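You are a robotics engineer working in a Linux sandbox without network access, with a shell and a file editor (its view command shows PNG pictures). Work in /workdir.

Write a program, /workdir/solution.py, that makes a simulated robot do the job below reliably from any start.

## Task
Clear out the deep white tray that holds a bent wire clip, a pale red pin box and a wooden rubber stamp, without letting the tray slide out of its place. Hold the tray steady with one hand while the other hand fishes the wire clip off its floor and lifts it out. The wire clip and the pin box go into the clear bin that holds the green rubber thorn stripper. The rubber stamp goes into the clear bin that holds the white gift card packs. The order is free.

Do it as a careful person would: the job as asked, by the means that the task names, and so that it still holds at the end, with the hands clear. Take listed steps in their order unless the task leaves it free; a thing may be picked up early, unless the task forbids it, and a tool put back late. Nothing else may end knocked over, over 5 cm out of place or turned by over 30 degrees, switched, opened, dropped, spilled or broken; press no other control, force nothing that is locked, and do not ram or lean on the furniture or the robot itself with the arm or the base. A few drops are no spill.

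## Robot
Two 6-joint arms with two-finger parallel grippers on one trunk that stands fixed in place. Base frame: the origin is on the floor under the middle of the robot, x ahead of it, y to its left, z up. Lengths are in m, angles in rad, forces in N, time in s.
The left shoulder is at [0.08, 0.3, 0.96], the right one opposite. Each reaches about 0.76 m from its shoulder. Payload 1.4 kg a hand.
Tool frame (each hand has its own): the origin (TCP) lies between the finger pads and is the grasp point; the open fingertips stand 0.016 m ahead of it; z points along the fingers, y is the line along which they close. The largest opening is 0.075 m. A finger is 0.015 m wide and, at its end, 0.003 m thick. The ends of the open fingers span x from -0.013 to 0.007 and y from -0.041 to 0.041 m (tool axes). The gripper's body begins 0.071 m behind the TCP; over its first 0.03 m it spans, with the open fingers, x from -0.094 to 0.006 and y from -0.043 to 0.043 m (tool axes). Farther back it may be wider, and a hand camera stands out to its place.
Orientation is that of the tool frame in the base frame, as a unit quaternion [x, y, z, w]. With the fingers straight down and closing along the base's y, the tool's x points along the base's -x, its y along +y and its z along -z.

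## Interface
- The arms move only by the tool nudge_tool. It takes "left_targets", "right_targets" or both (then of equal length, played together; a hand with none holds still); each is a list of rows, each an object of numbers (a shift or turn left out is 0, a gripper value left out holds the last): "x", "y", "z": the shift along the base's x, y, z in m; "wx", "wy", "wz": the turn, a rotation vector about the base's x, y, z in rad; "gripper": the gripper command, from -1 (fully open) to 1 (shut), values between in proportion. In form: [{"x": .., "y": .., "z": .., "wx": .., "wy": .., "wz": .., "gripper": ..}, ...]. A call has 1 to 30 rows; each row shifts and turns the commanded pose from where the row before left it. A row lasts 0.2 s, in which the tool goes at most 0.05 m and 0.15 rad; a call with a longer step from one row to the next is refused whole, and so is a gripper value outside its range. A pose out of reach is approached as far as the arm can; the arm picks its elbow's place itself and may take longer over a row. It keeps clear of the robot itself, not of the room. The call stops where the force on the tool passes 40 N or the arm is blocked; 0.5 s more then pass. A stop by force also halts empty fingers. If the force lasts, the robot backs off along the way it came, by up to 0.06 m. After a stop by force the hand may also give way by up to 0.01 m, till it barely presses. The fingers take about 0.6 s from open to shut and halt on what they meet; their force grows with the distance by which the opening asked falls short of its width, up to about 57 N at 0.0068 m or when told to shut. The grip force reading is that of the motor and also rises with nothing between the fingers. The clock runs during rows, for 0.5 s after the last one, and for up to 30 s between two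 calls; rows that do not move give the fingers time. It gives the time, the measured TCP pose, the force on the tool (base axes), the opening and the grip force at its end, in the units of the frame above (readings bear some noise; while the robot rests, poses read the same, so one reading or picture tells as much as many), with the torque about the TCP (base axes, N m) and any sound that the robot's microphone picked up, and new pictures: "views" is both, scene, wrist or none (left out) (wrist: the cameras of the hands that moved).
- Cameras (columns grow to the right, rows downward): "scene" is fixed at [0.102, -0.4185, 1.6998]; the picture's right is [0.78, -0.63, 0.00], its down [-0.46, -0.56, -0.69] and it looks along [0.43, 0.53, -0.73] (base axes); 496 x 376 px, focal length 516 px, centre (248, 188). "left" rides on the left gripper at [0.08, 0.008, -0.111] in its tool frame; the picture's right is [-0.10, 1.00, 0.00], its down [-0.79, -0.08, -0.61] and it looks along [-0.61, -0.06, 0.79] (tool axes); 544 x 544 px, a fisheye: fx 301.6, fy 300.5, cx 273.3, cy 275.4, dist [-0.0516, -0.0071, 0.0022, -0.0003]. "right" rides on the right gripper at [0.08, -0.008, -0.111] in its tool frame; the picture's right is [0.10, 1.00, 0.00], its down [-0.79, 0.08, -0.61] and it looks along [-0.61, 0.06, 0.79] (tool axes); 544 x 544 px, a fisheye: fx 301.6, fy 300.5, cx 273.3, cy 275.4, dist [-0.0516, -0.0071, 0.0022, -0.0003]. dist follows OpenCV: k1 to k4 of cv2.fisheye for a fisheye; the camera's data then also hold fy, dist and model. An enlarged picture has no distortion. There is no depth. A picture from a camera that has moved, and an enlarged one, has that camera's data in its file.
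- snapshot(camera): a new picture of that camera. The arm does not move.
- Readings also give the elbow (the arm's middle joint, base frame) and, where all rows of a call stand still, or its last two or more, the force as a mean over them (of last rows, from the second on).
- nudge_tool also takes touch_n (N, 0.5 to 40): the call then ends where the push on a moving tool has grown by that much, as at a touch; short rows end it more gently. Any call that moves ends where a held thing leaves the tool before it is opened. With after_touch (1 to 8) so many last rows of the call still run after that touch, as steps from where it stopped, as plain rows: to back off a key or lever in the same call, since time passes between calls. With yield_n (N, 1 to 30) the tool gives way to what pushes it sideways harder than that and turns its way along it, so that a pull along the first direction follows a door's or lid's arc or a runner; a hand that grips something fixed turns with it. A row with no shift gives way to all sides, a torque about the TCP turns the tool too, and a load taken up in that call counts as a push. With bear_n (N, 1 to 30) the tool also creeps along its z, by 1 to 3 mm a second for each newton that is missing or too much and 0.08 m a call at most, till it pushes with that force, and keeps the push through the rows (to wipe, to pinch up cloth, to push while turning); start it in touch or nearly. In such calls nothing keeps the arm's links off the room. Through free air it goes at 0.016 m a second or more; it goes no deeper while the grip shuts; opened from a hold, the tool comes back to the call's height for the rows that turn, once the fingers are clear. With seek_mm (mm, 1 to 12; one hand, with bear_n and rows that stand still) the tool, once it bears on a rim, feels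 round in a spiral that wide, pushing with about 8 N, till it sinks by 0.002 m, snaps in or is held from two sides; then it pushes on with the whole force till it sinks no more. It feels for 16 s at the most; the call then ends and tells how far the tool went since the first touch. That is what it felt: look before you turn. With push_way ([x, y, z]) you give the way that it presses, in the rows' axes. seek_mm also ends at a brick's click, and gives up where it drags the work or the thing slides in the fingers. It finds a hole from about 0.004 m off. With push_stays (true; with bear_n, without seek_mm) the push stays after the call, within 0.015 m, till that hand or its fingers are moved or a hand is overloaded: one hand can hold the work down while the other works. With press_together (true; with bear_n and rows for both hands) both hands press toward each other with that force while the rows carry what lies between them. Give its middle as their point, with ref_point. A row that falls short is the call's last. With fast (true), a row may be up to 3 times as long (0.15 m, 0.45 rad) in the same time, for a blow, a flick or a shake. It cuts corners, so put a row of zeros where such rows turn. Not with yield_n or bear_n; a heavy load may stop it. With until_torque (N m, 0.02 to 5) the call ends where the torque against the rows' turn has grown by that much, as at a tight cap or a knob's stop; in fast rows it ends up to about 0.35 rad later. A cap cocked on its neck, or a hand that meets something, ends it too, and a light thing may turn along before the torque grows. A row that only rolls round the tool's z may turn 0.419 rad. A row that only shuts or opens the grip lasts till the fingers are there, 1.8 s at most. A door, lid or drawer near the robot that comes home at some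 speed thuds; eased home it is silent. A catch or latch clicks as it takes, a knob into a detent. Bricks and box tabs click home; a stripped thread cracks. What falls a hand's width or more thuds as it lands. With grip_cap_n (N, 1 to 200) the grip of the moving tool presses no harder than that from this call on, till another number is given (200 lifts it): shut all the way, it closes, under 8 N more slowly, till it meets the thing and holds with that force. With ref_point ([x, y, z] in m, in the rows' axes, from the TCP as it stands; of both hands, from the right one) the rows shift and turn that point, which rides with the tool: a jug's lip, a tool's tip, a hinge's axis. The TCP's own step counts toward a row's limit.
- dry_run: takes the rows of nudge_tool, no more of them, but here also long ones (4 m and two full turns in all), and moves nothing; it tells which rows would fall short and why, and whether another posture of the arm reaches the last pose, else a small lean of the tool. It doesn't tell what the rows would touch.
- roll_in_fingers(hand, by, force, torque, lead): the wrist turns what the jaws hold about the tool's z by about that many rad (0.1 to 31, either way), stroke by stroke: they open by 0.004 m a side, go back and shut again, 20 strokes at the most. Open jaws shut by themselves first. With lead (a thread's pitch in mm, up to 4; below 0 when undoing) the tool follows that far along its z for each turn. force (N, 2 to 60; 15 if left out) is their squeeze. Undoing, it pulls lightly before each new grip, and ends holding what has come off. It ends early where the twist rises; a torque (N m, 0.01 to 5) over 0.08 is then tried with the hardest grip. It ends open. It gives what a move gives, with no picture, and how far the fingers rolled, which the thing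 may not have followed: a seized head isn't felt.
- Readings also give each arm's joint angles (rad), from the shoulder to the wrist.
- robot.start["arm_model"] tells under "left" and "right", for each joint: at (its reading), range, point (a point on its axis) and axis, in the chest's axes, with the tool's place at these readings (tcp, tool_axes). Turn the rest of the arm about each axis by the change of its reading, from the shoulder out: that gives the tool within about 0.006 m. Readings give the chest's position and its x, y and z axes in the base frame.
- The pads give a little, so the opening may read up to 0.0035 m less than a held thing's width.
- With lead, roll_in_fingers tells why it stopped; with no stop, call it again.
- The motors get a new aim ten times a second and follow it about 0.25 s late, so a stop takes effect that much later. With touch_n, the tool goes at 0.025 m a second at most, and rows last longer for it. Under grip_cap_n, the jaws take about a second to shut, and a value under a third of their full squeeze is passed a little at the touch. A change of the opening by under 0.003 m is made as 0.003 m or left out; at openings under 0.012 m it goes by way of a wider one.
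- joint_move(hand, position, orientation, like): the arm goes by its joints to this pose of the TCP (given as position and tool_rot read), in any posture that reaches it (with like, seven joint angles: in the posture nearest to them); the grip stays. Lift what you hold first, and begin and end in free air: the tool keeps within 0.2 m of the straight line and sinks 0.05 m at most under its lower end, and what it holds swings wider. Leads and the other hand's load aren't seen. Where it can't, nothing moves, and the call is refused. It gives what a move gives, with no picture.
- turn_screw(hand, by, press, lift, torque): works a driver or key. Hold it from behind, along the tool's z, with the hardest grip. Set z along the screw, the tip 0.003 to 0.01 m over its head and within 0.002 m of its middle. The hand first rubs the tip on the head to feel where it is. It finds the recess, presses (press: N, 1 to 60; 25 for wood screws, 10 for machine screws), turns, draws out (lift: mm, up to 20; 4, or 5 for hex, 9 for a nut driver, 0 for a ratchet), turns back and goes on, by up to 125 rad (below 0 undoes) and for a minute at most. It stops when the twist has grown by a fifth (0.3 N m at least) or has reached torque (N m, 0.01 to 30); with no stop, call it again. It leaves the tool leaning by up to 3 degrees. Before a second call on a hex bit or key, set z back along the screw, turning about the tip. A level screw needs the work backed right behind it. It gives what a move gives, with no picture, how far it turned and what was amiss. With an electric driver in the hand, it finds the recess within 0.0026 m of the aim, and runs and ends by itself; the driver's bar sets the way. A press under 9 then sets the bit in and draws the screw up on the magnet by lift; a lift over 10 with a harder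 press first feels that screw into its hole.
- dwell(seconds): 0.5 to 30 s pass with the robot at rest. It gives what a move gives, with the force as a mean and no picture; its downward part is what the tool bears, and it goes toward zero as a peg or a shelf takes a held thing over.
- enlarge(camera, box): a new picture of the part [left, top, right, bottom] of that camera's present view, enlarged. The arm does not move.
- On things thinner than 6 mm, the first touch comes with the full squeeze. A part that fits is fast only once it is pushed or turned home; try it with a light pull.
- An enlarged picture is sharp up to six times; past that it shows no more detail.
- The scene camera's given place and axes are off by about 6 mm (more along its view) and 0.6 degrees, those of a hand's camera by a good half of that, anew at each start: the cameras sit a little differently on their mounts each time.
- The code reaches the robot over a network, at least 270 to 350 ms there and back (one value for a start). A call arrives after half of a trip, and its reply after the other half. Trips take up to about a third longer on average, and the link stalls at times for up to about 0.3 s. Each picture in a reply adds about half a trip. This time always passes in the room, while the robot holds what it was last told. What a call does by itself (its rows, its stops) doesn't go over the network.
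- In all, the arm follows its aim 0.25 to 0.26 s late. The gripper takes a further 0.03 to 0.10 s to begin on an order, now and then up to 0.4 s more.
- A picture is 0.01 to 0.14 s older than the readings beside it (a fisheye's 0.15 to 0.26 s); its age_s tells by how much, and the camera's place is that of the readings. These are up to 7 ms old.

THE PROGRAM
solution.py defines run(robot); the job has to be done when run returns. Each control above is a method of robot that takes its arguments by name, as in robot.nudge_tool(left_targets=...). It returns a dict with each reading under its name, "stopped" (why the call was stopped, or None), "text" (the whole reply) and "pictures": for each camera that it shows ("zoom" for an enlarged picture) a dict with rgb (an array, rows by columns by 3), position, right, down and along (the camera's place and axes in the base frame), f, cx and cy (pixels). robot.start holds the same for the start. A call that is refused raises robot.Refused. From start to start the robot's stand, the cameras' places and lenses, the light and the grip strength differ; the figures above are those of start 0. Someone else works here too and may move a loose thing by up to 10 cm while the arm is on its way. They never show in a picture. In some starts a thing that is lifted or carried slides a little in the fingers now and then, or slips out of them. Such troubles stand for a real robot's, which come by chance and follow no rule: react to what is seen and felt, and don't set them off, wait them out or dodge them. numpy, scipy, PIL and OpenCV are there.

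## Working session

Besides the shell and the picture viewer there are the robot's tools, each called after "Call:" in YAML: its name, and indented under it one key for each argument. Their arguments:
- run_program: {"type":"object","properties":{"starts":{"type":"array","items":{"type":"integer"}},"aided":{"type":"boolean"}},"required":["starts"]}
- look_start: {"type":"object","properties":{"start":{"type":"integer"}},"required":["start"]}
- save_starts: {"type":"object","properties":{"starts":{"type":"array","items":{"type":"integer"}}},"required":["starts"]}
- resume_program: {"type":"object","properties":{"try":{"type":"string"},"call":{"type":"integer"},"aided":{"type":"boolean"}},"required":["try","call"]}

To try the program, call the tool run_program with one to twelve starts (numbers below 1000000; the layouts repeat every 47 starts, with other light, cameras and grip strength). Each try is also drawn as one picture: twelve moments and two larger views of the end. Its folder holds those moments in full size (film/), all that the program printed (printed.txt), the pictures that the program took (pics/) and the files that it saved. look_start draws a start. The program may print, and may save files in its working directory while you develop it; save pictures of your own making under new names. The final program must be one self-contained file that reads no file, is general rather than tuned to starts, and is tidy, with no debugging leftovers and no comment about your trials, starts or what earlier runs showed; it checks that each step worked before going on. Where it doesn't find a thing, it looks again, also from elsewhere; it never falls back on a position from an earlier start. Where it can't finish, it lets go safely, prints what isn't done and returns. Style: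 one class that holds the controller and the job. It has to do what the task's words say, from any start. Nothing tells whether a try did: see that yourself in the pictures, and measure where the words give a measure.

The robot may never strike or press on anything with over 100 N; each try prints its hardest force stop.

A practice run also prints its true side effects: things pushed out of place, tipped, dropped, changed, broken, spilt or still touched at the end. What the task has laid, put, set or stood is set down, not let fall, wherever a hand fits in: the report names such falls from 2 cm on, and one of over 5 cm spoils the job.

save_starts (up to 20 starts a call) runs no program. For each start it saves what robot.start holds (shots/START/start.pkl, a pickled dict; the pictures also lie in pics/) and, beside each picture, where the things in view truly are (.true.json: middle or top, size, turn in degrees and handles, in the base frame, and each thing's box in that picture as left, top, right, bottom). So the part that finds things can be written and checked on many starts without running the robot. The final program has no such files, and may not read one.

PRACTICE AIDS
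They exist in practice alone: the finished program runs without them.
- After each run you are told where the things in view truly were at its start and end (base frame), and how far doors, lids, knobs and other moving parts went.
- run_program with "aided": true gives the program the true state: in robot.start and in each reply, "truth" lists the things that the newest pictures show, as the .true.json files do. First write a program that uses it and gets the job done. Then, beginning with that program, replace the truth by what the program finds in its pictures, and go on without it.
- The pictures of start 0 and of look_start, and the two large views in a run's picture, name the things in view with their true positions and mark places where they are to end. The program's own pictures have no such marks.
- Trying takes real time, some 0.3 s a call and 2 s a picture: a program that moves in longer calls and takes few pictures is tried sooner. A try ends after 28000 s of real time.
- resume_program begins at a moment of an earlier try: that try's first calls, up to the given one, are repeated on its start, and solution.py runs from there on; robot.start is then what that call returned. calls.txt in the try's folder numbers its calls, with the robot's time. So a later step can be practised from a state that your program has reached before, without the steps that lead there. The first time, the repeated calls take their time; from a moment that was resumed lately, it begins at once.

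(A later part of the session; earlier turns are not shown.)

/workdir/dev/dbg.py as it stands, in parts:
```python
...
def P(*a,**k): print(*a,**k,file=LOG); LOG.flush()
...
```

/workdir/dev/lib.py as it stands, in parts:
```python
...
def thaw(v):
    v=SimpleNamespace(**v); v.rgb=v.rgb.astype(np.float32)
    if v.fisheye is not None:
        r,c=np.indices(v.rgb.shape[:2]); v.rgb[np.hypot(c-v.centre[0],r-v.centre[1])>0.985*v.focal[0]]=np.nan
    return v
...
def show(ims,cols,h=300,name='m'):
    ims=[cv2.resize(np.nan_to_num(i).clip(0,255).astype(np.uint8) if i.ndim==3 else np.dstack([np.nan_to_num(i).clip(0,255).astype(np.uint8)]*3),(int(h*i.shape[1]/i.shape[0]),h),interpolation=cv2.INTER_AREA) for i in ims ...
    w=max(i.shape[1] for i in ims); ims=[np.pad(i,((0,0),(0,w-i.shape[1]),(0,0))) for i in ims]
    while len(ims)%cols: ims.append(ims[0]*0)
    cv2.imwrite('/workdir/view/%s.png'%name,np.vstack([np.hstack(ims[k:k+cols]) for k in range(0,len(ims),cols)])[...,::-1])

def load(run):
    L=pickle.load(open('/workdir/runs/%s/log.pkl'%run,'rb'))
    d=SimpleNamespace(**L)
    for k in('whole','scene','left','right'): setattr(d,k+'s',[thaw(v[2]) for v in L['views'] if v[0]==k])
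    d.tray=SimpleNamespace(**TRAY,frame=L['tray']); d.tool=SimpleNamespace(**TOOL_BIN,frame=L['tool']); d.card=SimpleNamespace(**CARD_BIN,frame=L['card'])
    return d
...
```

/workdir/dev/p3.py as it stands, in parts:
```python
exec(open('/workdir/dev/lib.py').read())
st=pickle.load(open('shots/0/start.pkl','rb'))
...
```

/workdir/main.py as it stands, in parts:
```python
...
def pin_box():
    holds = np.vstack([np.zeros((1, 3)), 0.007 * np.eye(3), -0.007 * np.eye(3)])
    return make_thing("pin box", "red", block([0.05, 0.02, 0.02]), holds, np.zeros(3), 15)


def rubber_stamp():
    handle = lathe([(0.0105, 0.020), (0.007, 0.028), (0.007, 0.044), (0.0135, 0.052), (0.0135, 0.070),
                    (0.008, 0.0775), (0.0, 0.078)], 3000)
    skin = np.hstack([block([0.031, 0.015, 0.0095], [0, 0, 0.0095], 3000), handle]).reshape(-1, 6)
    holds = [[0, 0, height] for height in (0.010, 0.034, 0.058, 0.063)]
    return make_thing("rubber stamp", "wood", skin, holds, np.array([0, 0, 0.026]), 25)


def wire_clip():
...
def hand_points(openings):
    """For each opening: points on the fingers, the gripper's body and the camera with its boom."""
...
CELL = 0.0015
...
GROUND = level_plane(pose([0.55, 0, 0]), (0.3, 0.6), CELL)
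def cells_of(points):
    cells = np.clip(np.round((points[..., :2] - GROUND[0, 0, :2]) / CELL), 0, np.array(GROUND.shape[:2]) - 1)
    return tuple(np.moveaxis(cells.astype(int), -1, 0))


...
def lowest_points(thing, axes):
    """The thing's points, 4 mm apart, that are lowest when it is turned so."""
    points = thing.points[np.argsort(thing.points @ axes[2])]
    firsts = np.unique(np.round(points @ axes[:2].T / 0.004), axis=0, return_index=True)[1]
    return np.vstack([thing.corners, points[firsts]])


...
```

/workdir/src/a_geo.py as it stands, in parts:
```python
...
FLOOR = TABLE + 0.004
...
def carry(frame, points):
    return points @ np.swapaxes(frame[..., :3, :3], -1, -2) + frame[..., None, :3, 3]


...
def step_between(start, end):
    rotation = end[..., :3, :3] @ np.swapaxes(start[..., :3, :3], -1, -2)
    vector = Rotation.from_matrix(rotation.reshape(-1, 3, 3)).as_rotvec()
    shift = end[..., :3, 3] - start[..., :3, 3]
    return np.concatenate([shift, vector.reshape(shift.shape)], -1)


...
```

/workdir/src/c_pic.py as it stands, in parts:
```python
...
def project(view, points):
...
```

```bash
cd /workdir && cut -c1-230 runs/011_start0/log.txt | head -150
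```

```text
transfer rubber stamp t0 call 0
survey t0 call 0
   outline tray [-1] 0.86 [528.  66.] 0.0
   outline tray [0] 0.74 [532.  65.] -0.5
   outline orn stripper [-1] 0.68 [554. 280.] 0.0
   outline orn stripper [1] 0.67 [555. 282.] 0.5
   outline e gift cards [-1] 0.76 [ 552. -142.] 0.0
   outline e gift cards [2] 0.61 [ 553. -139.] 0.0
inspect right bin with the gift cards t4 call 8
  look 3 right call 10 sc 99 [-6.9 -6.6 -5.5] [-0.8  0.8 -0.2]
  look 4 right call 12 sc 48 [-1.3  0.2 -1.4] [-0.1  0.3  0.2]
  look 5 right call 14 sc 105 [-1.6  0.4  0.5] [0.3 0.2 0.1]
  look 6 right call 16 sc 84 [ 0.6 -1.8  3.4] [ 0.4 -0.3 -0.1]
   outline e gift cards [2, 4, 5, 6] 0.40 [ 553. -140.] 0.0
find rubber stamp right t36 call 16
   fit rubber stamp [0, 3] n 38808 [  1 -74 930] yaw -176 lean 0 gap 0 m [87 93] 1.3s err [1. 1. 0.] y0 t0
   fit rubber stamp [2, 4, 5, 6] n 22680 [ -31 -229  933] yaw -74 lean 0 gap 0 m [-23   0  -9 -22] 2.0s err [ -24. -149.   -4.] y0 t0
   fit wire clip [0, 3] n 16632 [ -1  61 911] yaw -1 lean 0 gap -0 m [78 59] 0.7s err [-1.  1.  2.] y90 t3
   fit pin box [0, 3] n 33264 [  0 -16 924] yaw 180 lean 0 gap 0 m [92 95] 1.1s err [ 0. -1.  0.] y0 t0
   grips 25 [  1 -74 964] h55 t36 o57 w27 c11 | 25 [  4 -74 959] h-11 t41 o54 w27 c11 | 25 [  1 -74 964] h56 t35 o56 w27 c11 |
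   place 19 [ 51 -15 931] h-19 t38 perch 0 lean 2 cl 9 16
   place 20 [ 50 -17 931] h61 t43 perch 0 lean 1 cl 9 9
   place 19 [ 50 -16 931] h-16 t36 perch 0 lean 2 cl 7 19
approach right rubber stamp  t36 call 16
  look 7 right call 19 sc 72 [ 0.4  0.  -4.6] [-0.4  0.5  0.1]
   fit rubber stamp [7, 8] n 38818 [  1 -76 930] yaw 180 lean 0 gap 0 m [79 78] 1.3s err [ 1. -1.  0.] y0 t0
   fit rubber stamp [7, 8, 0, 3] n 1 [  1 -74 930] yaw -178 lean 0 gap 0 m [75 79 87 92] 0.8s err [1. 1. 0.] y0 t0
   grips 25 [ -1 -74 964] h-10 t40 o54 w27 c11 |
pick right rubber stamp  t52 call 20
  settle [  -1  -74 1014] calls 2 lack [ 0.9 -0.3 -0.4] lead [-0.9 -1.   7.8] [5.9, 6.6, 2.4]
  grip 54 -> 54.1 0.2 moved [0. 0. 0.]
  settle [ -1 -74 999] calls 2 lack [ 0.4 -1.   2.9] lead [ 1.  -1.7 -3.7] [3.2, 3.0, 3.2]
  settle [ -1 -74 976] calls 1 lack [-1.6  0.8  0.5] lead [-0.6 -0.9 -3.2] [2.0, 2.7, 2.8]
  settle [ -1 -74 964] calls 1 lack [ 0.9 -0.3  1.4] lead [ 0.4 -1.2 -1.8] [-12.8, -8.7, -4.1]
   TRUTH stamp [540.  -5. 943.] -> [539.  -4. 948.] 0.0 3
  grip 0 -> 25.7 21.8 moved [ 0.4 -0.  -0.1]
   TRUTH stamp [539.  -4. 948.] -> [ 544.   -7. 1054.] -1.0 17
  look 9 right call 30 sc 53 [ 0.1 -0.4  0.5] [ 0.  -0.  -0.1]
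   fit rubber stamp [9, 10] n 3000 [   7  -79 1042] yaw -179 lean 15 gap 104 m [75 51] 0.8s err [ 7. -2. -4.] y-1 t17
  slid [-3.3 -0.5 -3.9] [ 4.7  2.1 -2.3] w 0.0257
set_down right bin with the gift cards t73 call 31
   place 13 [ 50 -15 931] h64 t43 perch 0 lean 5 cl 10 8
   TRUTH stamp [ 544.   -7. 1055.] -> [ 610. -147. 1066.] 72.0 22
  look 11 right call 33 sc 93 [ 0.6 -0.6  0.6] [-0.1 -0.1 -0.1]
   fit rubber stamp [11, 12] n 3000 [  73 -213 1054] yaw -108 lean 24 gap 112 m [86  3] 0.8s err [ 6.  9. -6.] y72 t22
  slid [0.1 0.8 0.2] [ 4.1 -3.1  0.4] w 0.0257
   place 7 [ 50 -17 934] h66 t43 perch 0 lean 9 cl 9 10
   TRUTH stamp [ 610. -147. 1066.] -> [ 608. -149. 1067.] 74.0 23
   TRUTH stamp [ 608. -149. 1067.] -> [ 607. -159.  980.] 74.0 11
  settle [  62 -227  995] calls 1 lack [0.8 3.1 1.8] lead [ 1.   0.9 -0.1] [10.3, 0.1, 3.5]
   TRUTH stamp [ 607. -159.  980.] -> [ 608. -156.  959.] 75.0 10
  settle [  62 -227  972] calls 1 lack [ 0.  -1.  -1.1] lead [ 1.1 -0.1 -1.2] [-12.7, -1.8, -3.4]
   TRUTH stamp [ 608. -156.  959.] -> [ 609. -155.  945.] 75.0 8
   TRUTH stamp [ 608. -156.  945.] -> [ 605. -157.  951.] 75.0 8
   TRUTH stamp [ 605. -157.  951.] -> [ 607. -157.  945.] 75.0 8
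  settle [  62 -227  960] calls 4 lack [-1.2  1.9  0.8] lead [ 0.1 -2.3 -2.2] [7.3, 0.1, 2.8]
   TRUTH stamp [ 607. -157.  945.] -> [ 611. -158.  943.] 75.0 2
  grip 40 -> 39.4 0.1 moved [-1.1  0.4 -4.8]
release_tray t98 call 43
transfer wire clip t98 call 43
survey t98 call 43
   outline tray [13] 0.72 [536.  68.] -0.1
   outline orn stripper [14] 0.66 [555. 281.] -0.5
   outline e gift cards [15] 0.54 [ 553. -140.] 0.0
inspect left bin with the thorn stripper t102 call 48
  look 16 left call 50 sc 96 [-7.4  3.7 -0.9] [-1.1  1.8  4.2]
  look 17 left call 52 sc 69 [-3.1 -4.  -3. ] [-0.3 -0.4 -0.4]
  look 18 left call 54 sc 103 [-1.2  0.4 -0.9] [-0.1  0.1 -0.1]
  look 19 left call 56 sc 80 [ 0.3 -0.1  1.5] [-0.1 -0.2  0. ]
   outline orn stripper [14, 17, 18, 19] 0.55 [555. 281.] 0.0
find wire clip left t124 call 56
   fit wire clip [13, 16] n 16642 [ -1  62 911] yaw -0 lean 0 gap -0 m [76 73] 0.7s err [-1.  2.  2.] y90 t3
   fit wire clip [14, 17, 18, 19] n 11890 [ 82 195 914] yaw -28 lean 0 gap -0 m [36 49 53 42] 1.3s err [ 73. 139.   4.] y90 t3
   fit pin box [13, 16] n 33274 [  3 -15 924] yaw -0 lean 0 gap 0 m [100 106] 1.2s err [ 3. -0. -0.] y0 t0
   grips 17 [  7  75 931] h18 t31 o34 w5 c11 | 17 [ 10  76 928] h20 t36 o36 w5 c11 | 17 [ 11  77 929] h22 t38 o36 w5 c11 |
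   place 31 [-26  14 912] h-47 t29 perch 0 lean 2 cl 5 14
   place 32 [-25  15 911] h-45 t35 perch 0 lean 1 cl 5 9
   place 31 [-25  15 912] h-43 t36 perch 0 lean 2 cl 7 10
hold_tray right  t124 call 56
   wall 9 [-74 -83 964] h75 t30
  look 20 right call 59 sc 85 [-0.2 -2.5 -0.1] [-0.5 -0.  -0.2]
  settle [-74 -83 976] calls 1 lack [-0.1  1.1  1.2] lead [-1.6  1.1  5.9] [9.2, 5.0, 4.2]
  settle [-74 -83 964] calls 1 lack [ 0.2 -0.7 -0.2] lead [-1.5  0.4  5.6] [5.5, 2.4, 2.0]
  grip 0 -> 2.7 13.1 moved [-2.7 -0.5  0.4]
approach left wire clip  t147 call 62
  look 21 left call 65 sc 53 [ 4.1  0.  -2.4] [ 0.3  0.4 -0.2]
   fit wire clip [21, 22] n 16642 [ -3  62 911] yaw -1 lean 0 gap -0 m [ 82 -18] 0.6s err [-2.  2.  1.] y91 t2
   fit wire clip [21, 22, 13, 16] n 1 [ -1  62 911] yaw -0 lean 0 gap -0 m [ 78 -19  75  71] 0.5s err [-1.  2.  1.] y91 t2
SETBACK in approach the wire clip is no longer where it was
SETBACK in transfer the wire clip is no longer where it was
let_go t155 call 66
release_tray t155 call 66
  grip 32 -> 31.8 0.0 moved [ 0.1 -0.   0. ]
transfer pin box t160 call 68
survey t160 call 68
   outline tray [23] 0.70 [532.8  68.6] 1.1
   outline orn stripper [24] 0.66 [554. 280.] 0.0
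   outline e gift cards [25] 0.55 [ 553. -140.] -0.5
inspect left bin with the thorn stripper t168 call 74
  look 26 left call 76 sc 90 [-2.9  2.2  2.5] [ 0.1 -0.1  0.4]
  look 27 left call 78 sc 30 [ 0.2 -0.   0.7] [-0.  -0.1  0. ]
  look 28 left call 80 sc 102 [-1.7  2.  -0.6] [0.  0.2 0.1]
  look 29 left call 82 sc 79 [ 0.6 -1.3  1.7] [ 0.1 -0.3 -0.1]
   outline orn stripper [24, 27, 28, 29] 0.53 [555. 282.] 0.0
find pin box left t193 call 82
   fit pin box [23, 26] n 33274 [  2 -15 924] yaw 1 lean 0 gap 0 m [101 105] 1.0s err [ 2. -0. -0.] y0 t0
   fit pin box [24, 27, 28, 29] n 23770 [  1 -14 924] yaw -2 lean 0 gap 0 m [ 2  0 97 97] 1.8s err [ 1.  1. -0.] y0 t0
   fit wire clip [23, 26] n 16642 [ -1  62 911] yaw -0 lean 0 gap -0 m [76 76] 0.6s err [-1.  2.  2.] y91 t3
   grips 25 [ 13 -15 929] h0 t34 o67 w40 c14 | 24 [ 14 -15 929] h0 t35 o73 w40 c14 | 17 [  4 -15 935] h15 t37 o64 w44 c7 |
   place -5 [  0  31 968] h-4 t36 perch 42 lean 2 cl -0 9
   place -5 [ 40  28 969] h-4 t33 perch 43 lean 2 cl -0 12
   place -5 [ 42  28 969] h-3 t35 perch 43 lean 2 cl -0 12
approach left pin box  t193 call 82
  look 30 left call 85 sc 90 [-4.  -2.8 -3.8] [ 0.1  0.2 -0.2]
   fit pin box [30, 31] n 33274 [  4 -15 924] yaw 1 lean 0 gap 0 m [20 82] 1.0s err [ 4. -0.  0.] y0 t0
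   fit pin box [30, 31, 23, 26] n 1 [  2 -15 924] yaw 1 lean 0 gap 0 m [ 18  83 101 106] 0.7s err [ 2. -0. -0.] y0 t0
   grips 25 [ -8 -15 934] h1 t40 o70 w40 c13 |
pick left pin box  t208 call 86
  settle [ -8 -15 979] calls 2 lack [0.7 0.  3. ] lead [-0.1  0.9 11. ] [2.9, -1.0, -0.3]
  grip 70 -> 70.0 0.0 moved [-0.7 -0.4 -0.1]
  settle [ -8 -15 969] calls 2 lack [-0.4 -0.5 -0.3] lead [-0.3  1.6  4.8] [4.5, -3.9, 1.8]
  settle [ -8 -15 946] calls 2 lack [0.6 0.1 0.1] lead [-0.2  1.2 -0. ] [2.2, -1.8, 1.8]
  settle [ -8 -15 934] calls 2 lack [-0.9 -0.5 -1.4] lead [-1.   2.3 -4. ] [0.4, -1.2, -0.3]
   TRUTH box [537.  55. 924.] -> [537.  58. 924.] 1.0 0
  grip 0 -> 39.4 11.7 moved [-0.4  0.2 -0.7]
   TRUTH box [537.  58. 924.] -> [ 540.   56. 1038.] 1.0 1
  look 32 left call 98 sc 87 [ 1.4 -0.8  1.8] [-0.2 -0.4  0.2]
   fit pin box [32, 33] n 3000 [   5  -13 1037] yaw 1 lean 1 gap 112 m [56 64] 0.7s err [ 2.  0. -1.] y1 t1
  slid [-4.1  0.7  3.2] [-0.5  0.8 -0.6] w 0.0394
set_down left bin with the thorn stripper t231 call 99
   place -2 [ 45 -18 963] h44 t42 perch 38 lean 1 cl -0 14
   TRUTH box [ 540.   56. 1038.] -> [ 603.  261. 1035.] 43.0 11
  look 34 left call 101 sc 21 [0. 0. 0.] [0. 0. 0.]
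   fit pin box [34, 35] n 3000 [  66  192 1035] yaw 44 lean 8 gap 104 m [57 32] 0.7s err [-0.  1. -0.] y43 t11
  slid [ 1.5 -0.3 -1.5] [ 0.9  2.6 -0.1] w 0.0394
   place -1 [ 46 -18 963] h49 t45 perch 38 lean 1 cl -1 15
   TRUTH box [ 603.  261. 1035.] -> [ 606.  272. 1047.] 48.0 16
   TRUTH box [ 606.  272. 1047.] -> [607. 266. 992.] 49.0 7
  settle [  62  188 1001] calls 1 lack [ 0.   2.1 -0.2] lead [ 2.7  2.5 -0.2] [-10.0, 2.3, -4.8]
   TRUTH box [607. 266. 992.] -> [606. 268. 954.] 49.0 4
   TRUTH box [606. 268. 954.] -> [607. 269. 968.] 49.0 4
  settle [ 62 188 978] calls 2 lack [-1.1  0.2 -1.3] lead [ 0.9  3.  10.6] [-1.1, 0.7, -1.3]
   TRUTH box [607. 269. 968.] -> [605. 270. 952.] 49.0 4
   TRUTH box [605. 270. 952.] -> [605. 270. 957.] 49.0 4
  settle [ 62 188 966] calls 2 lack [ 0.3  0.8 -1.8] lead [ 1.3  1.9 11.3] [-10.1, 2.9, -3.8]
   TRUTH box [605. 270. 957.] -> [601. 268. 942.] 47.0 17
  grip 53 -> 53.4 0.1 moved [1.2 0.8 0.9]
   TRUTH box [601. 268. 942.] -> [589. 271. 938.] 57.0 20
release_tray t254 call 110
transfer wire clip t254 call 110
```

View /workdir/runs/011_start0/film.png

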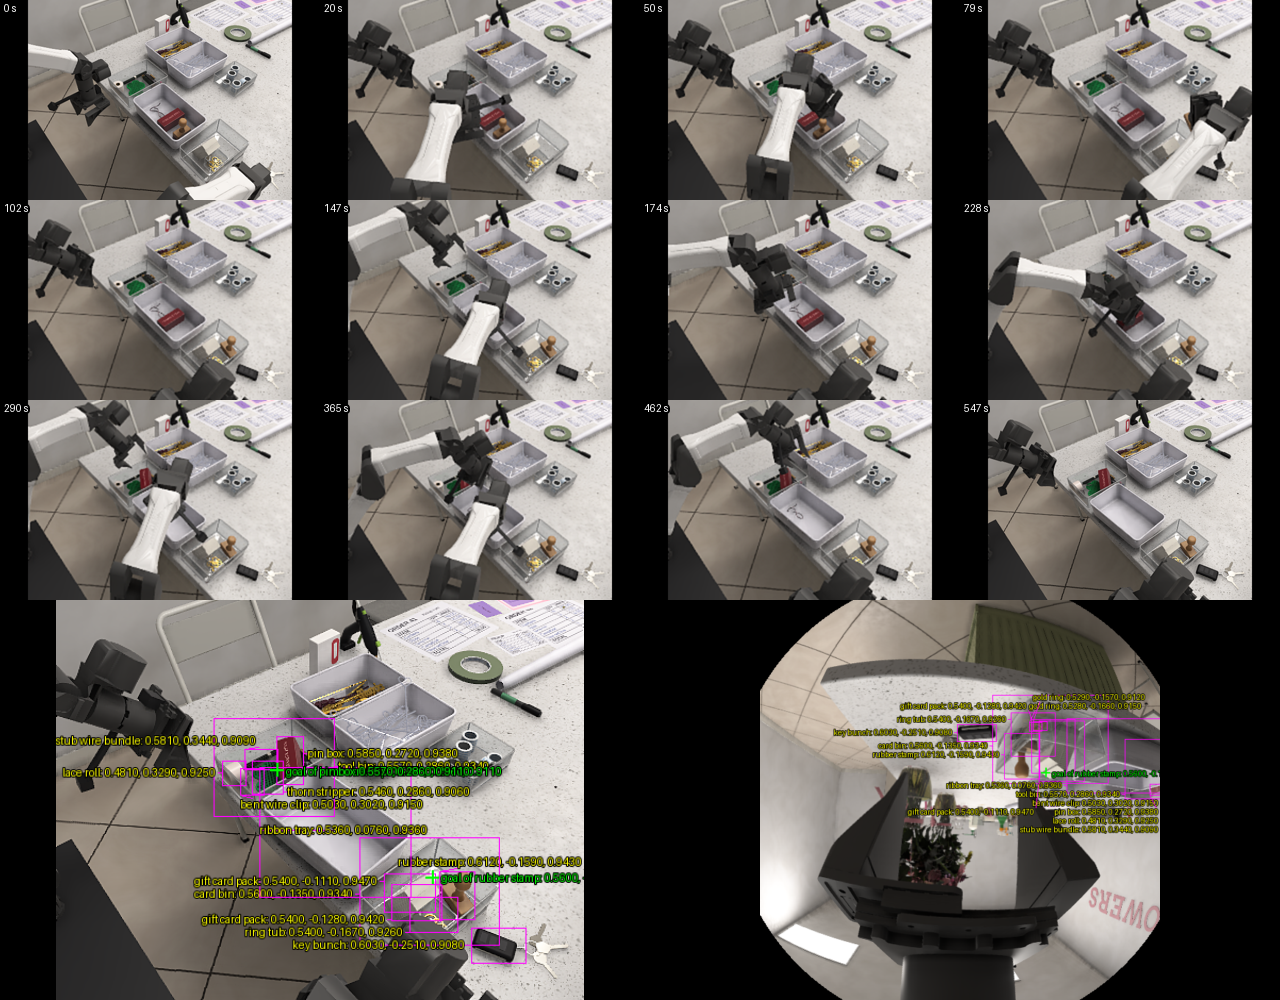

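```bash
cd /workdir && cut -c1-200 runs/011_start0/log.txt | tail -42; cat > dev/w1.py <<'E'
exec(open('/workdir/dev/lib.py').read())
L=pickle.load(open('runs/%s/log.pkl'%sys.argv[1],'rb'))
ims=[]
for k in map(int,sys.argv[2:]):
    v=thaw(L['views'][k][2]); im=np.nan_to_num(v.rgb).astype(np.uint8).copy()
    for name,ids,F,m,tray in L['fits']:
        if k in ids and m[ids.index(k)]>.15:
            t={'pin box':pin_box,'rubber stamp':rubber_stamp,'wire clip':wire_clip}[name]()
            for p in project(v,carry(F,t.points[:60] if t.radius else t.corners)): cv2.circle(im,tuple(np.round(p-.5).astype(int).tolist()),1,(0,255,255),-1)
    cv2.putText(im,str(k),(5,25),0,.8,(255,255,0),2); ims.append(im)
show(ims,min(4,len(ims)),400)
E
python3 dev/w1.py 011_start0 21 22 30 31 32 34 9 11
```

```text
  look 73 right call 204 sc 81 [-0.   0.1 -0.3] [ 0.   0.1 -0.1]
  settle [-68 -88 976] calls 1 lack [ 1.   0.8 -0.6] lead [-0.1  0.7  6.8] [0.5, 0.0, -0.7]
  settle [-68 -88 964] calls 2 lack [-0.8 -0.2 -0.5] lead [-1.2  0.6  0.1] [0.4, -0.5, 0.4]
   TRUTH tray [534.  75. 936.] -> [536.  76. 938.] 95.0 2
   TRUTH clip [539. 129. 913.] -> [541. 132. 916.] 97.0 1
  grip 0 -> 2.6 11.7 moved [-1.1  1.4  0.1]
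approach left wire clip  t492 call 208
  look 74 left call 211 sc 50 [-1.8 -0.8 -4.8] [ 0.2  0.8 -0.4]
   fit wire clip [74, 75] n 16642 [ -5  63 911] yaw 4 lean 0 gap -0 m [78 10] 0.6s err [-4.  3. -0.] y97 t1
   fit wire clip [74, 75, 66, 69] n 1 [ -4  62 911] yaw 3 lean 0 gap -0 m [76  2 81 80] 0.5s err [-4.  2. -1.] y97 t1
   grips 17 [  8  78 927] h25 t35 o31 w5 c11 |
pick left wire clip  t500 call 212
  settle [  8  78 964] calls 1 lack [ 1.1 -0.1 -0.5] lead [0.2 1.2 6.8] [7.5, -2.6, 2.4]
  grip 31 -> 31.5 0.1 moved [-0.1  0.5 -1.3]
  settle [  8  78 939] calls 1 lack [-1.4 -0.8 -1.5] lead [-1.1 -0.2  6.7] [5.7, -2.5, 2.4]
  settle [  8  78 927] calls 2 lack [ 1.   0.7 -0.7] lead [2.  0.9 5.4] [-1.3, -0.2, -0.5]
  grip 0 -> 2.6 28.2 moved [0.5 0.3 0.3]
   TRUTH clip [539. 133. 916.] -> [ 547.  131. 1029.] 93.0 1
  look 76 left call 220 sc 54 [ 1.6 -3.3  4.2] [-0.5 -0.9 -0.2]
   fit wire clip [76, 77] n 3000 [   6   65 1024] yaw 3 lean 11 gap 111 m [55 56] 0.5s err [ 1.  7. -3.] y93 t2
  slid [-4.4  2.   1.5] [-0.7 -8.1  1. ] w 0.0026
set_down left bin with the thorn stripper t517 call 221
   place 1 [-35  25 912] h6 t27 perch 1 lean 1 cl 0 4
   TRUTH clip [ 547.  131. 1030.] -> [ 527.  304. 1029.] 74.0 8
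  look 78 left call 223 sc 42 [0.3 1.5 0. ] [ 0.2 -0.   0.1]
   fit wire clip [78, 79] n 3000 [ -13  237 1025] yaw -18 lean 3 gap 112 m [72 82] 0.5s err [ 6.  4. -1.] y74 t8
  slid [ 1.8 -0.8 -1. ] [3.5 3.5 0.3] w 0.0026
   place 2 [-44  21 912] h-9 t33 perch 0 lean 3 cl 3 3
   TRUTH clip [ 527.  304. 1029.] -> [ 517.  295. 1018.] 59.0 4
   TRUTH clip [ 517.  295. 1018.] -> [512. 297. 948.] 59.0 4
  settle [ -5 238 964] calls 1 lack [ 0.7  0.2 -0. ] lead [-0.5  1.8  5.9] [8.2, 0.0, 2.4]
   TRUTH clip [512. 297. 948.] -> [529. 299. 943.] 55.0 6
   TRUTH lace roll [488. 325. 921.] -> [501. 328. 930.] 89.0 35
   TRUTH clip [529. 299. 943.] -> [504. 299. 920.] 52.0 9
   TRUTH box [589. 271. 938.] -> [586. 272. 938.] 59.0 20
   TRUTH lace roll [501. 328. 930.] -> [481. 329. 925.] 91.0 90
   TRUTH clip [504. 299. 920.] -> [503. 300. 917.] 51.0 10
  settle [ -5 238 941] calls 4 lack [ 5.9 -0.6  5.8] lead [3.3 1.1 3.1] [-3.2, -0.1, 0.0]
  grip 17 -> 16.5 0.0 moved [0.4 0.2 0.6]
release_tray t537 call 232
  grip 32 -> 31.8 0.0 moved [ 0.6 -0.8  0. ]
END t546 [True, True, True]
```

View /workdir/view/m.png

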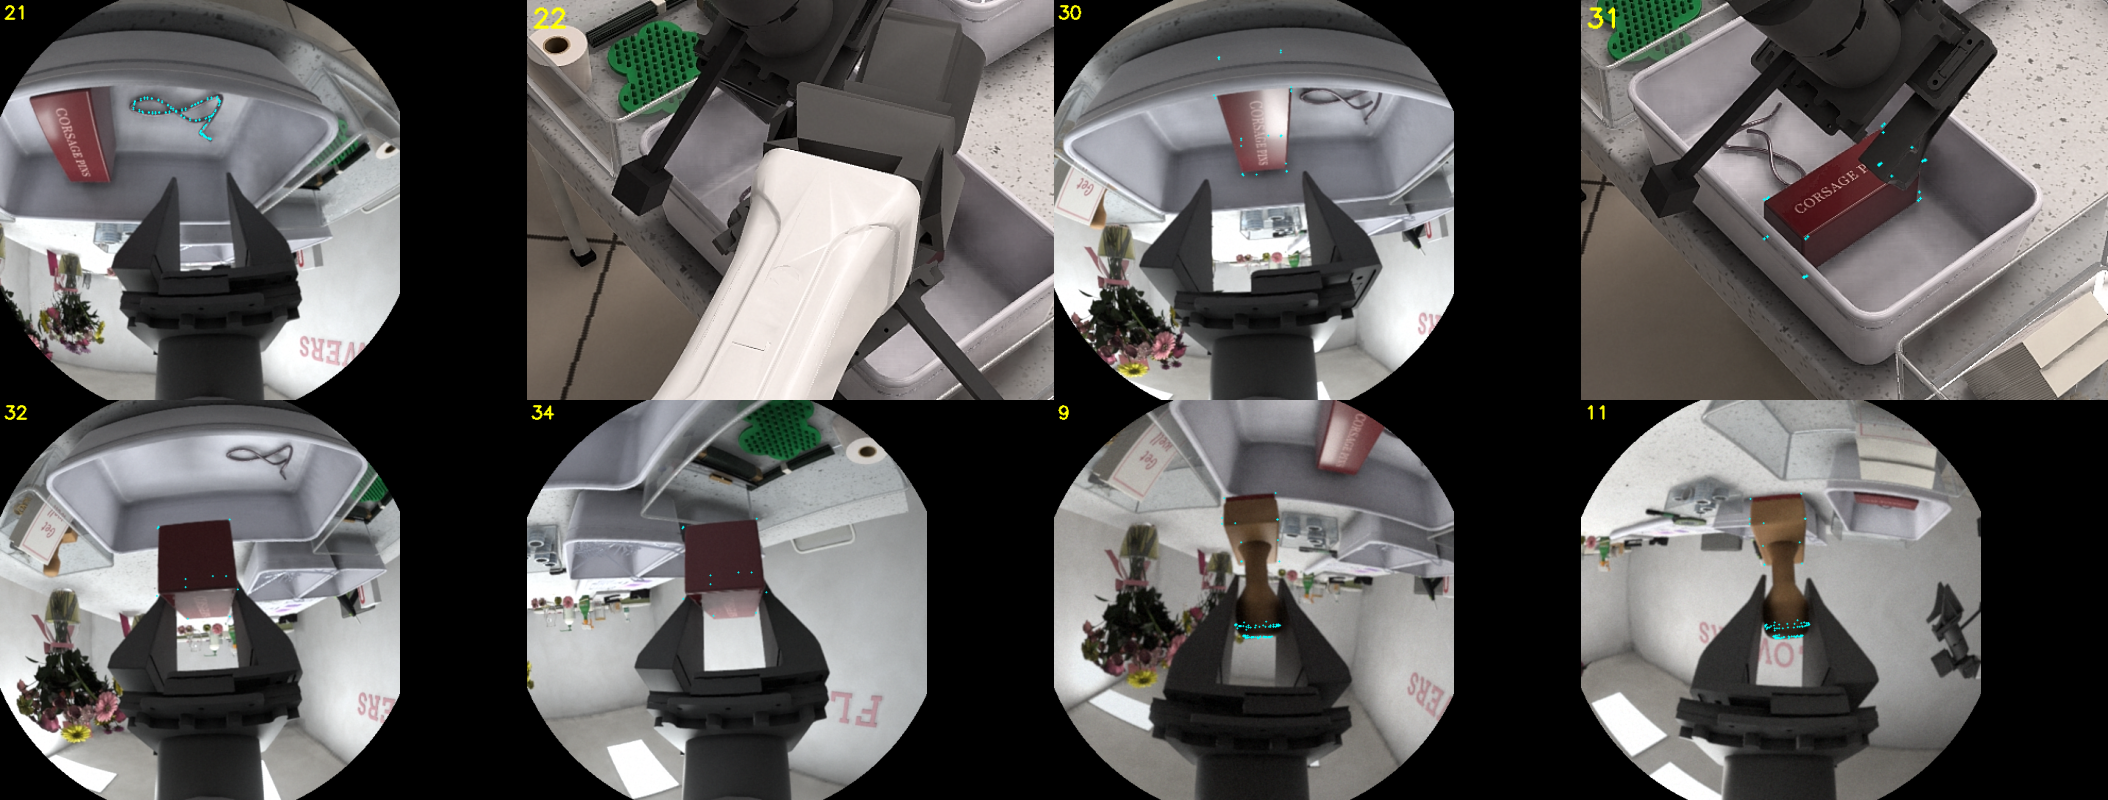

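```bash
cd /workdir && cat > dev/w2.py <<'E'
exec(open('/workdir/dev/lib.py').read())
L=pickle.load(open('runs/%s/log.pkl'%sys.argv[1],'rb'))
for a in sys.argv[2:]:
  lo,hi=map(int,a.split('-'))
  for e in L['log']:
    if lo<=e['n']<=hi:
        h=e['h'];print(e['n'],h[0],'rows',len(e['aims']),'aim',e['A'][:3,3]*1e3,'lag',step_between(e['A'],e['T'])[:3]*1e3,np.degrees(step_between(e['A'],e['T'])[3:]),'daim',np.degrees(e['aims'][-1]-e['a0']),'qlag',np.degrees(e['q']-e['aims'][-1]),'t%.1f'%e['r']['time_s'],e['op'] or '')
E
python3 dev/w2.py 011_start0 222-231 35-42 103-109; python3 - <<'E'
import pickle,numpy as np
L=pickle.load(open('/workdir/runs/011_start0/log.pkl','rb'))
np.set_printoptions(precision=2,suppress=True,linewidth=200)
for e in L['log']:
    if e['n'] in(226,227,228): print(e['n'],e['a0'],e['aims'],e['q'],e['r']['text'],sep='\n')
E
```

```text
222 l rows 8 aim [ 531.   317.5 1037.8] lag [-0.2  0.4  3.2] [ 0.2 -1.2  0.4] daim [-24.6  -7.   10.9  -2.7 -24.3 -37.5] qlag [ 0.  -1.6  2.3 -1.8  0.3  0.3] t520.9 
223 l rows 1 aim [ 531.   317.5 1037.8] lag [-0.2  0.7  3.2] [ 0.3 -1.2  0.4] daim [0. 0. 0. 0. 0. 0.] qlag [ 0.  -1.6  2.3 -1.8  0.4  0.3] t522.0 
225 l rows 3 aim [ 525.3  310.6 1038.2] lag [ 1.2 -1.6 -5.9] [-0.   0.4  0.3] daim [ -0.7 -10.2  17.9 -13.   -8.4 -13.2] qlag [ 0.3  0.3  0.7 -0.7  0.3  0.5] t525.2 
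226 l rows 5 aim [524.  312.1 969.7] lag [ 0.5 -1.8 -5.9] [0.1 0.9 0.4] daim [ -0.3  -3.5  21.  -17.9  -0.3  -0.5] qlag [ 0.4  0.9 -0.3  0.2  0.5  0.6] t527.2 
227 l rows 5 aim [524.8 312.3 946.7] lag [16.3 -1.4 13.8] [ 0.2 -5.   0.1] daim [-0.1  0.   5.4 -5.8 -0.2 -0.1] qlag [ 0.3 -0.7 -0.  -4.3  0.2  0.4] t529.1 
228 l rows 4 aim [510.3 312.  928.8] lag [ 9.  -1.3  9.1] [-0.  -3.1 -0. ] daim [0.  1.4 0.4 3.1 0.3 0.2] qlag [ 0.2 -0.9  0.2 -2.4 -0.1  0.2] t530.8 
229 l rows 2 aim [516.3 311.9 931.7] lag [ 2.6 -1.7  2.7] [-0.2 -1.3 -0.2] daim [ 0.2  0.4 -1.  -0.4  0.3  0.2] qlag [ 0.1 -0.6  0.8 -1.5 -0.3  0. ] t532.1 
230 l rows 3 aim [522.7 312.3 938.1] lag [-3.3 -1.1 -3.1] [-0.1  0.3 -0.2] daim [ 0.  -0.2 -0.6 -1.   0.2  0.2] qlag [ 0.1 -0.4  1.2 -0.5 -0.1 -0. ] t533.6 
231 l rows 1 aim [522.7 312.3 938.1] lag [-2.9 -0.9 -2.5] [-0.1  0.2  0. ] daim [0. 0. 0. 0. 0. 0.] qlag [ 0.1 -0.5  1.2 -0.6  0.   0.1] t535.1 0.0166
35 r rows 4 aim [ 597.2 -159.9 1076.7] lag [-0.2  2.3  1.8] [-0.4 -0.1 -0.2] daim [-0.7  1.  -1.7  2.2 -2.  -2. ] qlag [ 0.4  0.  -0.6  0.2  0.7  0.3] t84.5 
36 r rows 6 aim [ 597.4 -162.2  993.6] lag [-1.  -0.9  0.1] [ 0.3  0.2 -0.1] daim [ 2.7  5.3  2.   4.5 10.7 -7. ] qlag [-0.2 -0.5  1.  -0.4 -0.4  0.1] t86.8 
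37 r rows 5 aim [ 598.2 -159.1  972.3] lag [-1.1  0.1  1.2] [0.1 0.2 0. ] daim [ 1.7  3.6 -4.1  3.1  4.9 -0.8] qlag [-0.   0.  -0.3  0.5 -0.2  0. ] t88.7 
38 r rows 4 aim [ 598.2 -160.1  959.2] lag [ 0.5  2.6 -0.1] [0.8 0.1 0.1] daim [ 0.2 -0.3  3.1 -1.9  1.1 -0.3] qlag [ 0.   0.2 -0.1 -0.4 -0.7  0.3] t90.4 
39 r rows 1 aim [ 596.6 -162.6  960.5] lag [ 0.8  4.5 -2.2] [ 0.8 -0.1  0.4] daim [-0.1 -0.2 -0.2  0.8  0.6 -0.3] qlag [ 0.2 -0.2  1.2 -1.4 -0.8  0.3] t91.8 
40 r rows 1 aim [ 596.4 -164.5  962.6] lag [-1.4  4.2  3. ] [ 0.6 -0.3  0.4] daim [-0.2  0.4 -1.4  1.1  0.1  0.1] qlag [ 0.3 -0.8  1.1 -0.7 -0.5  0.2] t92.9 
41 r rows 2 aim [ 598.5 -164.1  957.3] lag [-0.1  2.3  2.2] [ 0.2 -0.1  0.2] daim [-0.1  0.6  0.1 -0.7 -0.2  0.1] qlag [ 0.2  0.5 -1.3  0.8 -0.2  0. ] t94.4 
42 r rows 1 aim [ 598.5 -164.1  957.3] lag [-1.2  2.7 -2.6] [0.1 0.4 0.3] daim [0. 0. 0. 0. 0. 0.] qlag [ 0.2  0.2  0.2 -0.  -0.2  0. ] t95.7 0.0395
103 l rows 2 aim [ 593.1  255.3 1053.8] lag [-2.7 -0.4  0. ] [-0.4  0.5 -0.4] daim [ 1.4  1.8 -1.6  0.6  6.7  4.1] qlag [-0.1 -1.   1.5 -0.3 -0.7 -0.1] t242.2 
104 l rows 5 aim [ 595.7  255.7 1001.2] lag [-2.7 -2.5  0.2] [ 0.3  0.4 -0.2] daim [-2.6  5.  -1.9  3.7 -8.8  3.6] qlag [ 0.4 -0.3  0.3  0.4  0.2  0.1] t244.3 
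105 l rows 5 aim [595.8 257.8 978.1] lag [ -1.9  -2.9 -11.9] [ 0.6  1.3 -0. ] daim [-0.9 -3.1 10.5 -6.9 -2.3 -0.1] qlag [ 0.5  0.7  1.3 -0.3  0.4  0.3] t246.2 
106 l rows 4 aim [595.  258.2 990.2] lag [ -0.9  -3.  -10.6] [0.1 1.1 0.1] daim [-0.1 -0.7 -1.3  1.  -0.2 -0.2] qlag [ 0.3  0.8  0.7 -0.1  0.1  0.5] t247.9 
107 l rows 4 aim [594.  258.3 976.9] lag [ -1.   -1.1 -13.1] [0.1 1.2 0.3] daim [ 0.1 -1.7  6.3 -4.4  0.3 -0.2] qlag [ 0.1  0.9  1.  -0.3 -0.   0.5] t249.7 
108 l rows 1 aim [594.1 256.4 979.4] lag [ -1.3  -1.9 -11.3] [-0.   1.2  0.1] daim [ 0.2  0.1 -0.6  0.4  0.1  0. ] qlag [ 0.2  0.8  0.7 -0.  -0.1  0.5] t250.9 
109 l rows 1 aim [594.1 256.4 979.4] lag [ -0.1  -1.1 -10.4] [-0.1  0.8  0.3] daim [0. 0. 0. 0. 0. 0.] qlag [ 0.1  0.7  0.8 -0.4 -0.1  0.5] t252.4 0.053399999999999996
226
[-0.05  0.44  1.11  1.02  1.46 -0.24]
[[-0.05  0.42  1.2   0.95  1.46 -0.24]
 [-0.05  0.4   1.28  0.88  1.46 -0.25]
 [-0.05  0.39  1.35  0.82  1.45 -0.25]
 [-0.05  0.38  1.41  0.76  1.45 -0.25]
 [-0.05  0.38  1.48  0.7   1.45 -0.25]]
[-0.05  0.4   1.47  0.71  1.46 -0.24]
time_s: 527.2
left_position: [0.5267, 0.3143, 0.9639]
left_tool_rot: [0.108, 0.953, -0.012, 0.284]
left_ft_force: [8.2, 0.0, 2.4]
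left_torque: [0.03, 0.08, 0.06]
left_grip_width: 0.0026
left_grasp_force: 28.2
left_joint angles: [-0.047, 0.396, 0.0, 1.471, 0.707, 1.461, -0.241]
left_elbow: [0.1822, 0.306, 1.204]
right_position: [0.4703, -0.0048, 0.9679]
right_tool_rot: [0.725, -0.632, -0.134, -0.239]
right_ft_force: [1.7, 0.0, 1.2]
right_torque: [-0.02, 0.01, 0.0]
right_grip_width: 0.0027
right_grasp_force: 13.9
right_joint angles: [0.571, 0.637, 0.0, 1.066, 1.028, 1.183, -1.056]
right_elbow: [0.209, -0.204, 1.172]
left joints allow a turn about the tool's z of: [1.745, -2.269]
chest position: [0.0001, 0.0001, 0.9598]
chest axes: [[1.0, 0.0, 0.0], [0.0, 1.0, 0.0], [0.0, 0.0, 1.0]]
227
[-0.05  0.38  1.48  0.7   1.45 -0.25]
[[-0.05  0.38  1.5   0.68  1.45 -0.25]
 [-0.05  0.38  1.51  0.66  1.45 -0.25]
 [-0.05  0.38  1.53  0.64  1.45 -0.25]
 [-0.05  0.38  1.55  0.62  1.45 -0.25]
 [-0.05  0.38  1.57  0.6   1.45 -0.25]]
[-0.05  0.37  1.57  0.53  1.45 -0.25]
time_s: 529.1
left_position: [0.5425, 0.3144, 0.9604]
left_tool_rot: [0.113, 0.935, -0.007, 0.337]
left_ft_force: [8.8, 0.5, 3.9]
left_torque: [0.04, 0.09, -0.01]
left_grip_width: 0.0026
left_grasp_force: 28.5
left_joint angles: [-0.049, 0.368, 0.0, 1.569, 0.527, 1.452, -0.246]
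left_elbow: [0.175, 0.3061, 1.2059]
right_position: [0.4703, -0.0048, 0.9679]
right_tool_rot: [0.725, -0.632, -0.134, -0.239]
right_ft_force: [1.6, 0.1, 2.0]
right_torque: [-0.08, 0.03, 0.01]
right_grip_width: 0.0027
right_grasp_force: 13.7
right_joint angles: [0.569, 0.637, 0.0, 1.066, 1.028, 1.183, -1.056]
right_elbow: [0.209, -0.204, 1.172]
left joints allow a turn about the tool's z of: [1.745, -2.269]
chest position: [0.0001, 0.0001, 0.9598]
chest axes: [[1.0, 0.0, 0.0], [0.0, 1.0, 0.0], [0.0, 0.0, 1.0]]
228
[-0.05  0.38  1.57  0.6   1.45 -0.25]
[[-0.05  0.39  1.57  0.62  1.45 -0.25]
 [-0.05  0.39  1.57  0.63  1.45 -0.25]
 [-0.05  0.4   1.58  0.64  1.45 -0.25]
 [-0.05  0.4   1.58  0.66  1.45 -0.25]]
[-0.05  0.39  1.58  0.61  1.45 -0.25]
time_s: 530.8
left_position: [0.5201, 0.3144, 0.9376]
left_tool_rot: [0.11, 0.953, -0.016, 0.281]
left_ft_force: [-4.4, -1.3, 0.0]
left_torque: [0.02, -0.13, 0.04]
left_grip_width: 0.0026
left_grasp_force: 28.7
left_joint angles: [-0.051, 0.389, 0.0, 1.581, 0.613, 1.452, -0.246]
left_elbow: [0.18, 0.306, 1.2041]
right_position: [0.4703, -0.0048, 0.9679]
right_tool_rot: [0.725, -0.632, -0.134, -0.239]
right_ft_force: [1.6, 0.0, 1.5]
right_torque: [-0.12, 0.05, 0.03]
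right_grip_width: 0.0027
right_grasp_force: 13.9
right_joint angles: [0.571, 0.637, 0.0, 1.066, 1.028, 1.183, -1.056]
right_elbow: [0.209, -0.204, 1.172]
left joints allow a turn about the tool's z of: [1.745, -2.269]
chest position: [0.0001, 0.0001, 0.9598]
chest axes: [[1.0, 0.0, 0.0], [0.0, 1.0, 0.0], [0.0, 0.0, 1.0]]
```

```bash
cd /workdir && cat > dev/w3.py <<'E'
exec(open('/workdir/dev/lib.py').read())
T={t.name:t for t in(pin_box(),rubber_stamp(),wire_clip())}
ims=[]
for run in sys.argv[2:]:
    L=pickle.load(open('runs/%s/log.pkl'%run,'rb'));P=L['plans']
    for k,(name,F,tool,op,c,g) in enumerate(P):
        if (k+1<len(P) and P[k+1][0]==name) or name[:3] not in sys.argv[1]: continue
        i,j=cells_of(c[:3,3]);S=3
        im=cv2.applyColorMap((np.clip(g/1e4-FLOOR,0,.075)/.075*255).astype(np.uint8),cv2.COLORMAP_JET)[...,::-1]
        im=cv2.resize(im,None,fx=S,fy=S,interpolation=cv2.INTER_NEAREST)
        def px(p): return tuple((((p[:2]-GROUND[0,0,:2])/CELL+.5)*S).astype(int)[::-1].tolist())
        for p in carry(F,lowest_points(T[name],F[:3,:3])): cv2.circle(im,px(p),2,(255,255,255),-1)
        for p in carry(tool,hand_points(op)):
            if p[2]<.975: cv2.circle(im,px(p),1,(255,0,255),-1)
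        if name[:3]!='rub': cv2.circle(im,px(carry(c,np.array([[-.072,.04,0]]))[0]),int(.021/CELL*S),(255,255,255),1)
        im=im[S*(i-72):S*(i+72),S*(j-54):S*(j+54)][::-1,::-1].copy();cv2.putText(im,run[4:],(5,20),0,.6,(255,255,255),1);ims.append(im)
show(ims,min(8,len(ims)),320)
E
python3 dev/w3.py rubwirpin 011_start0
```

```text
(no output)
```

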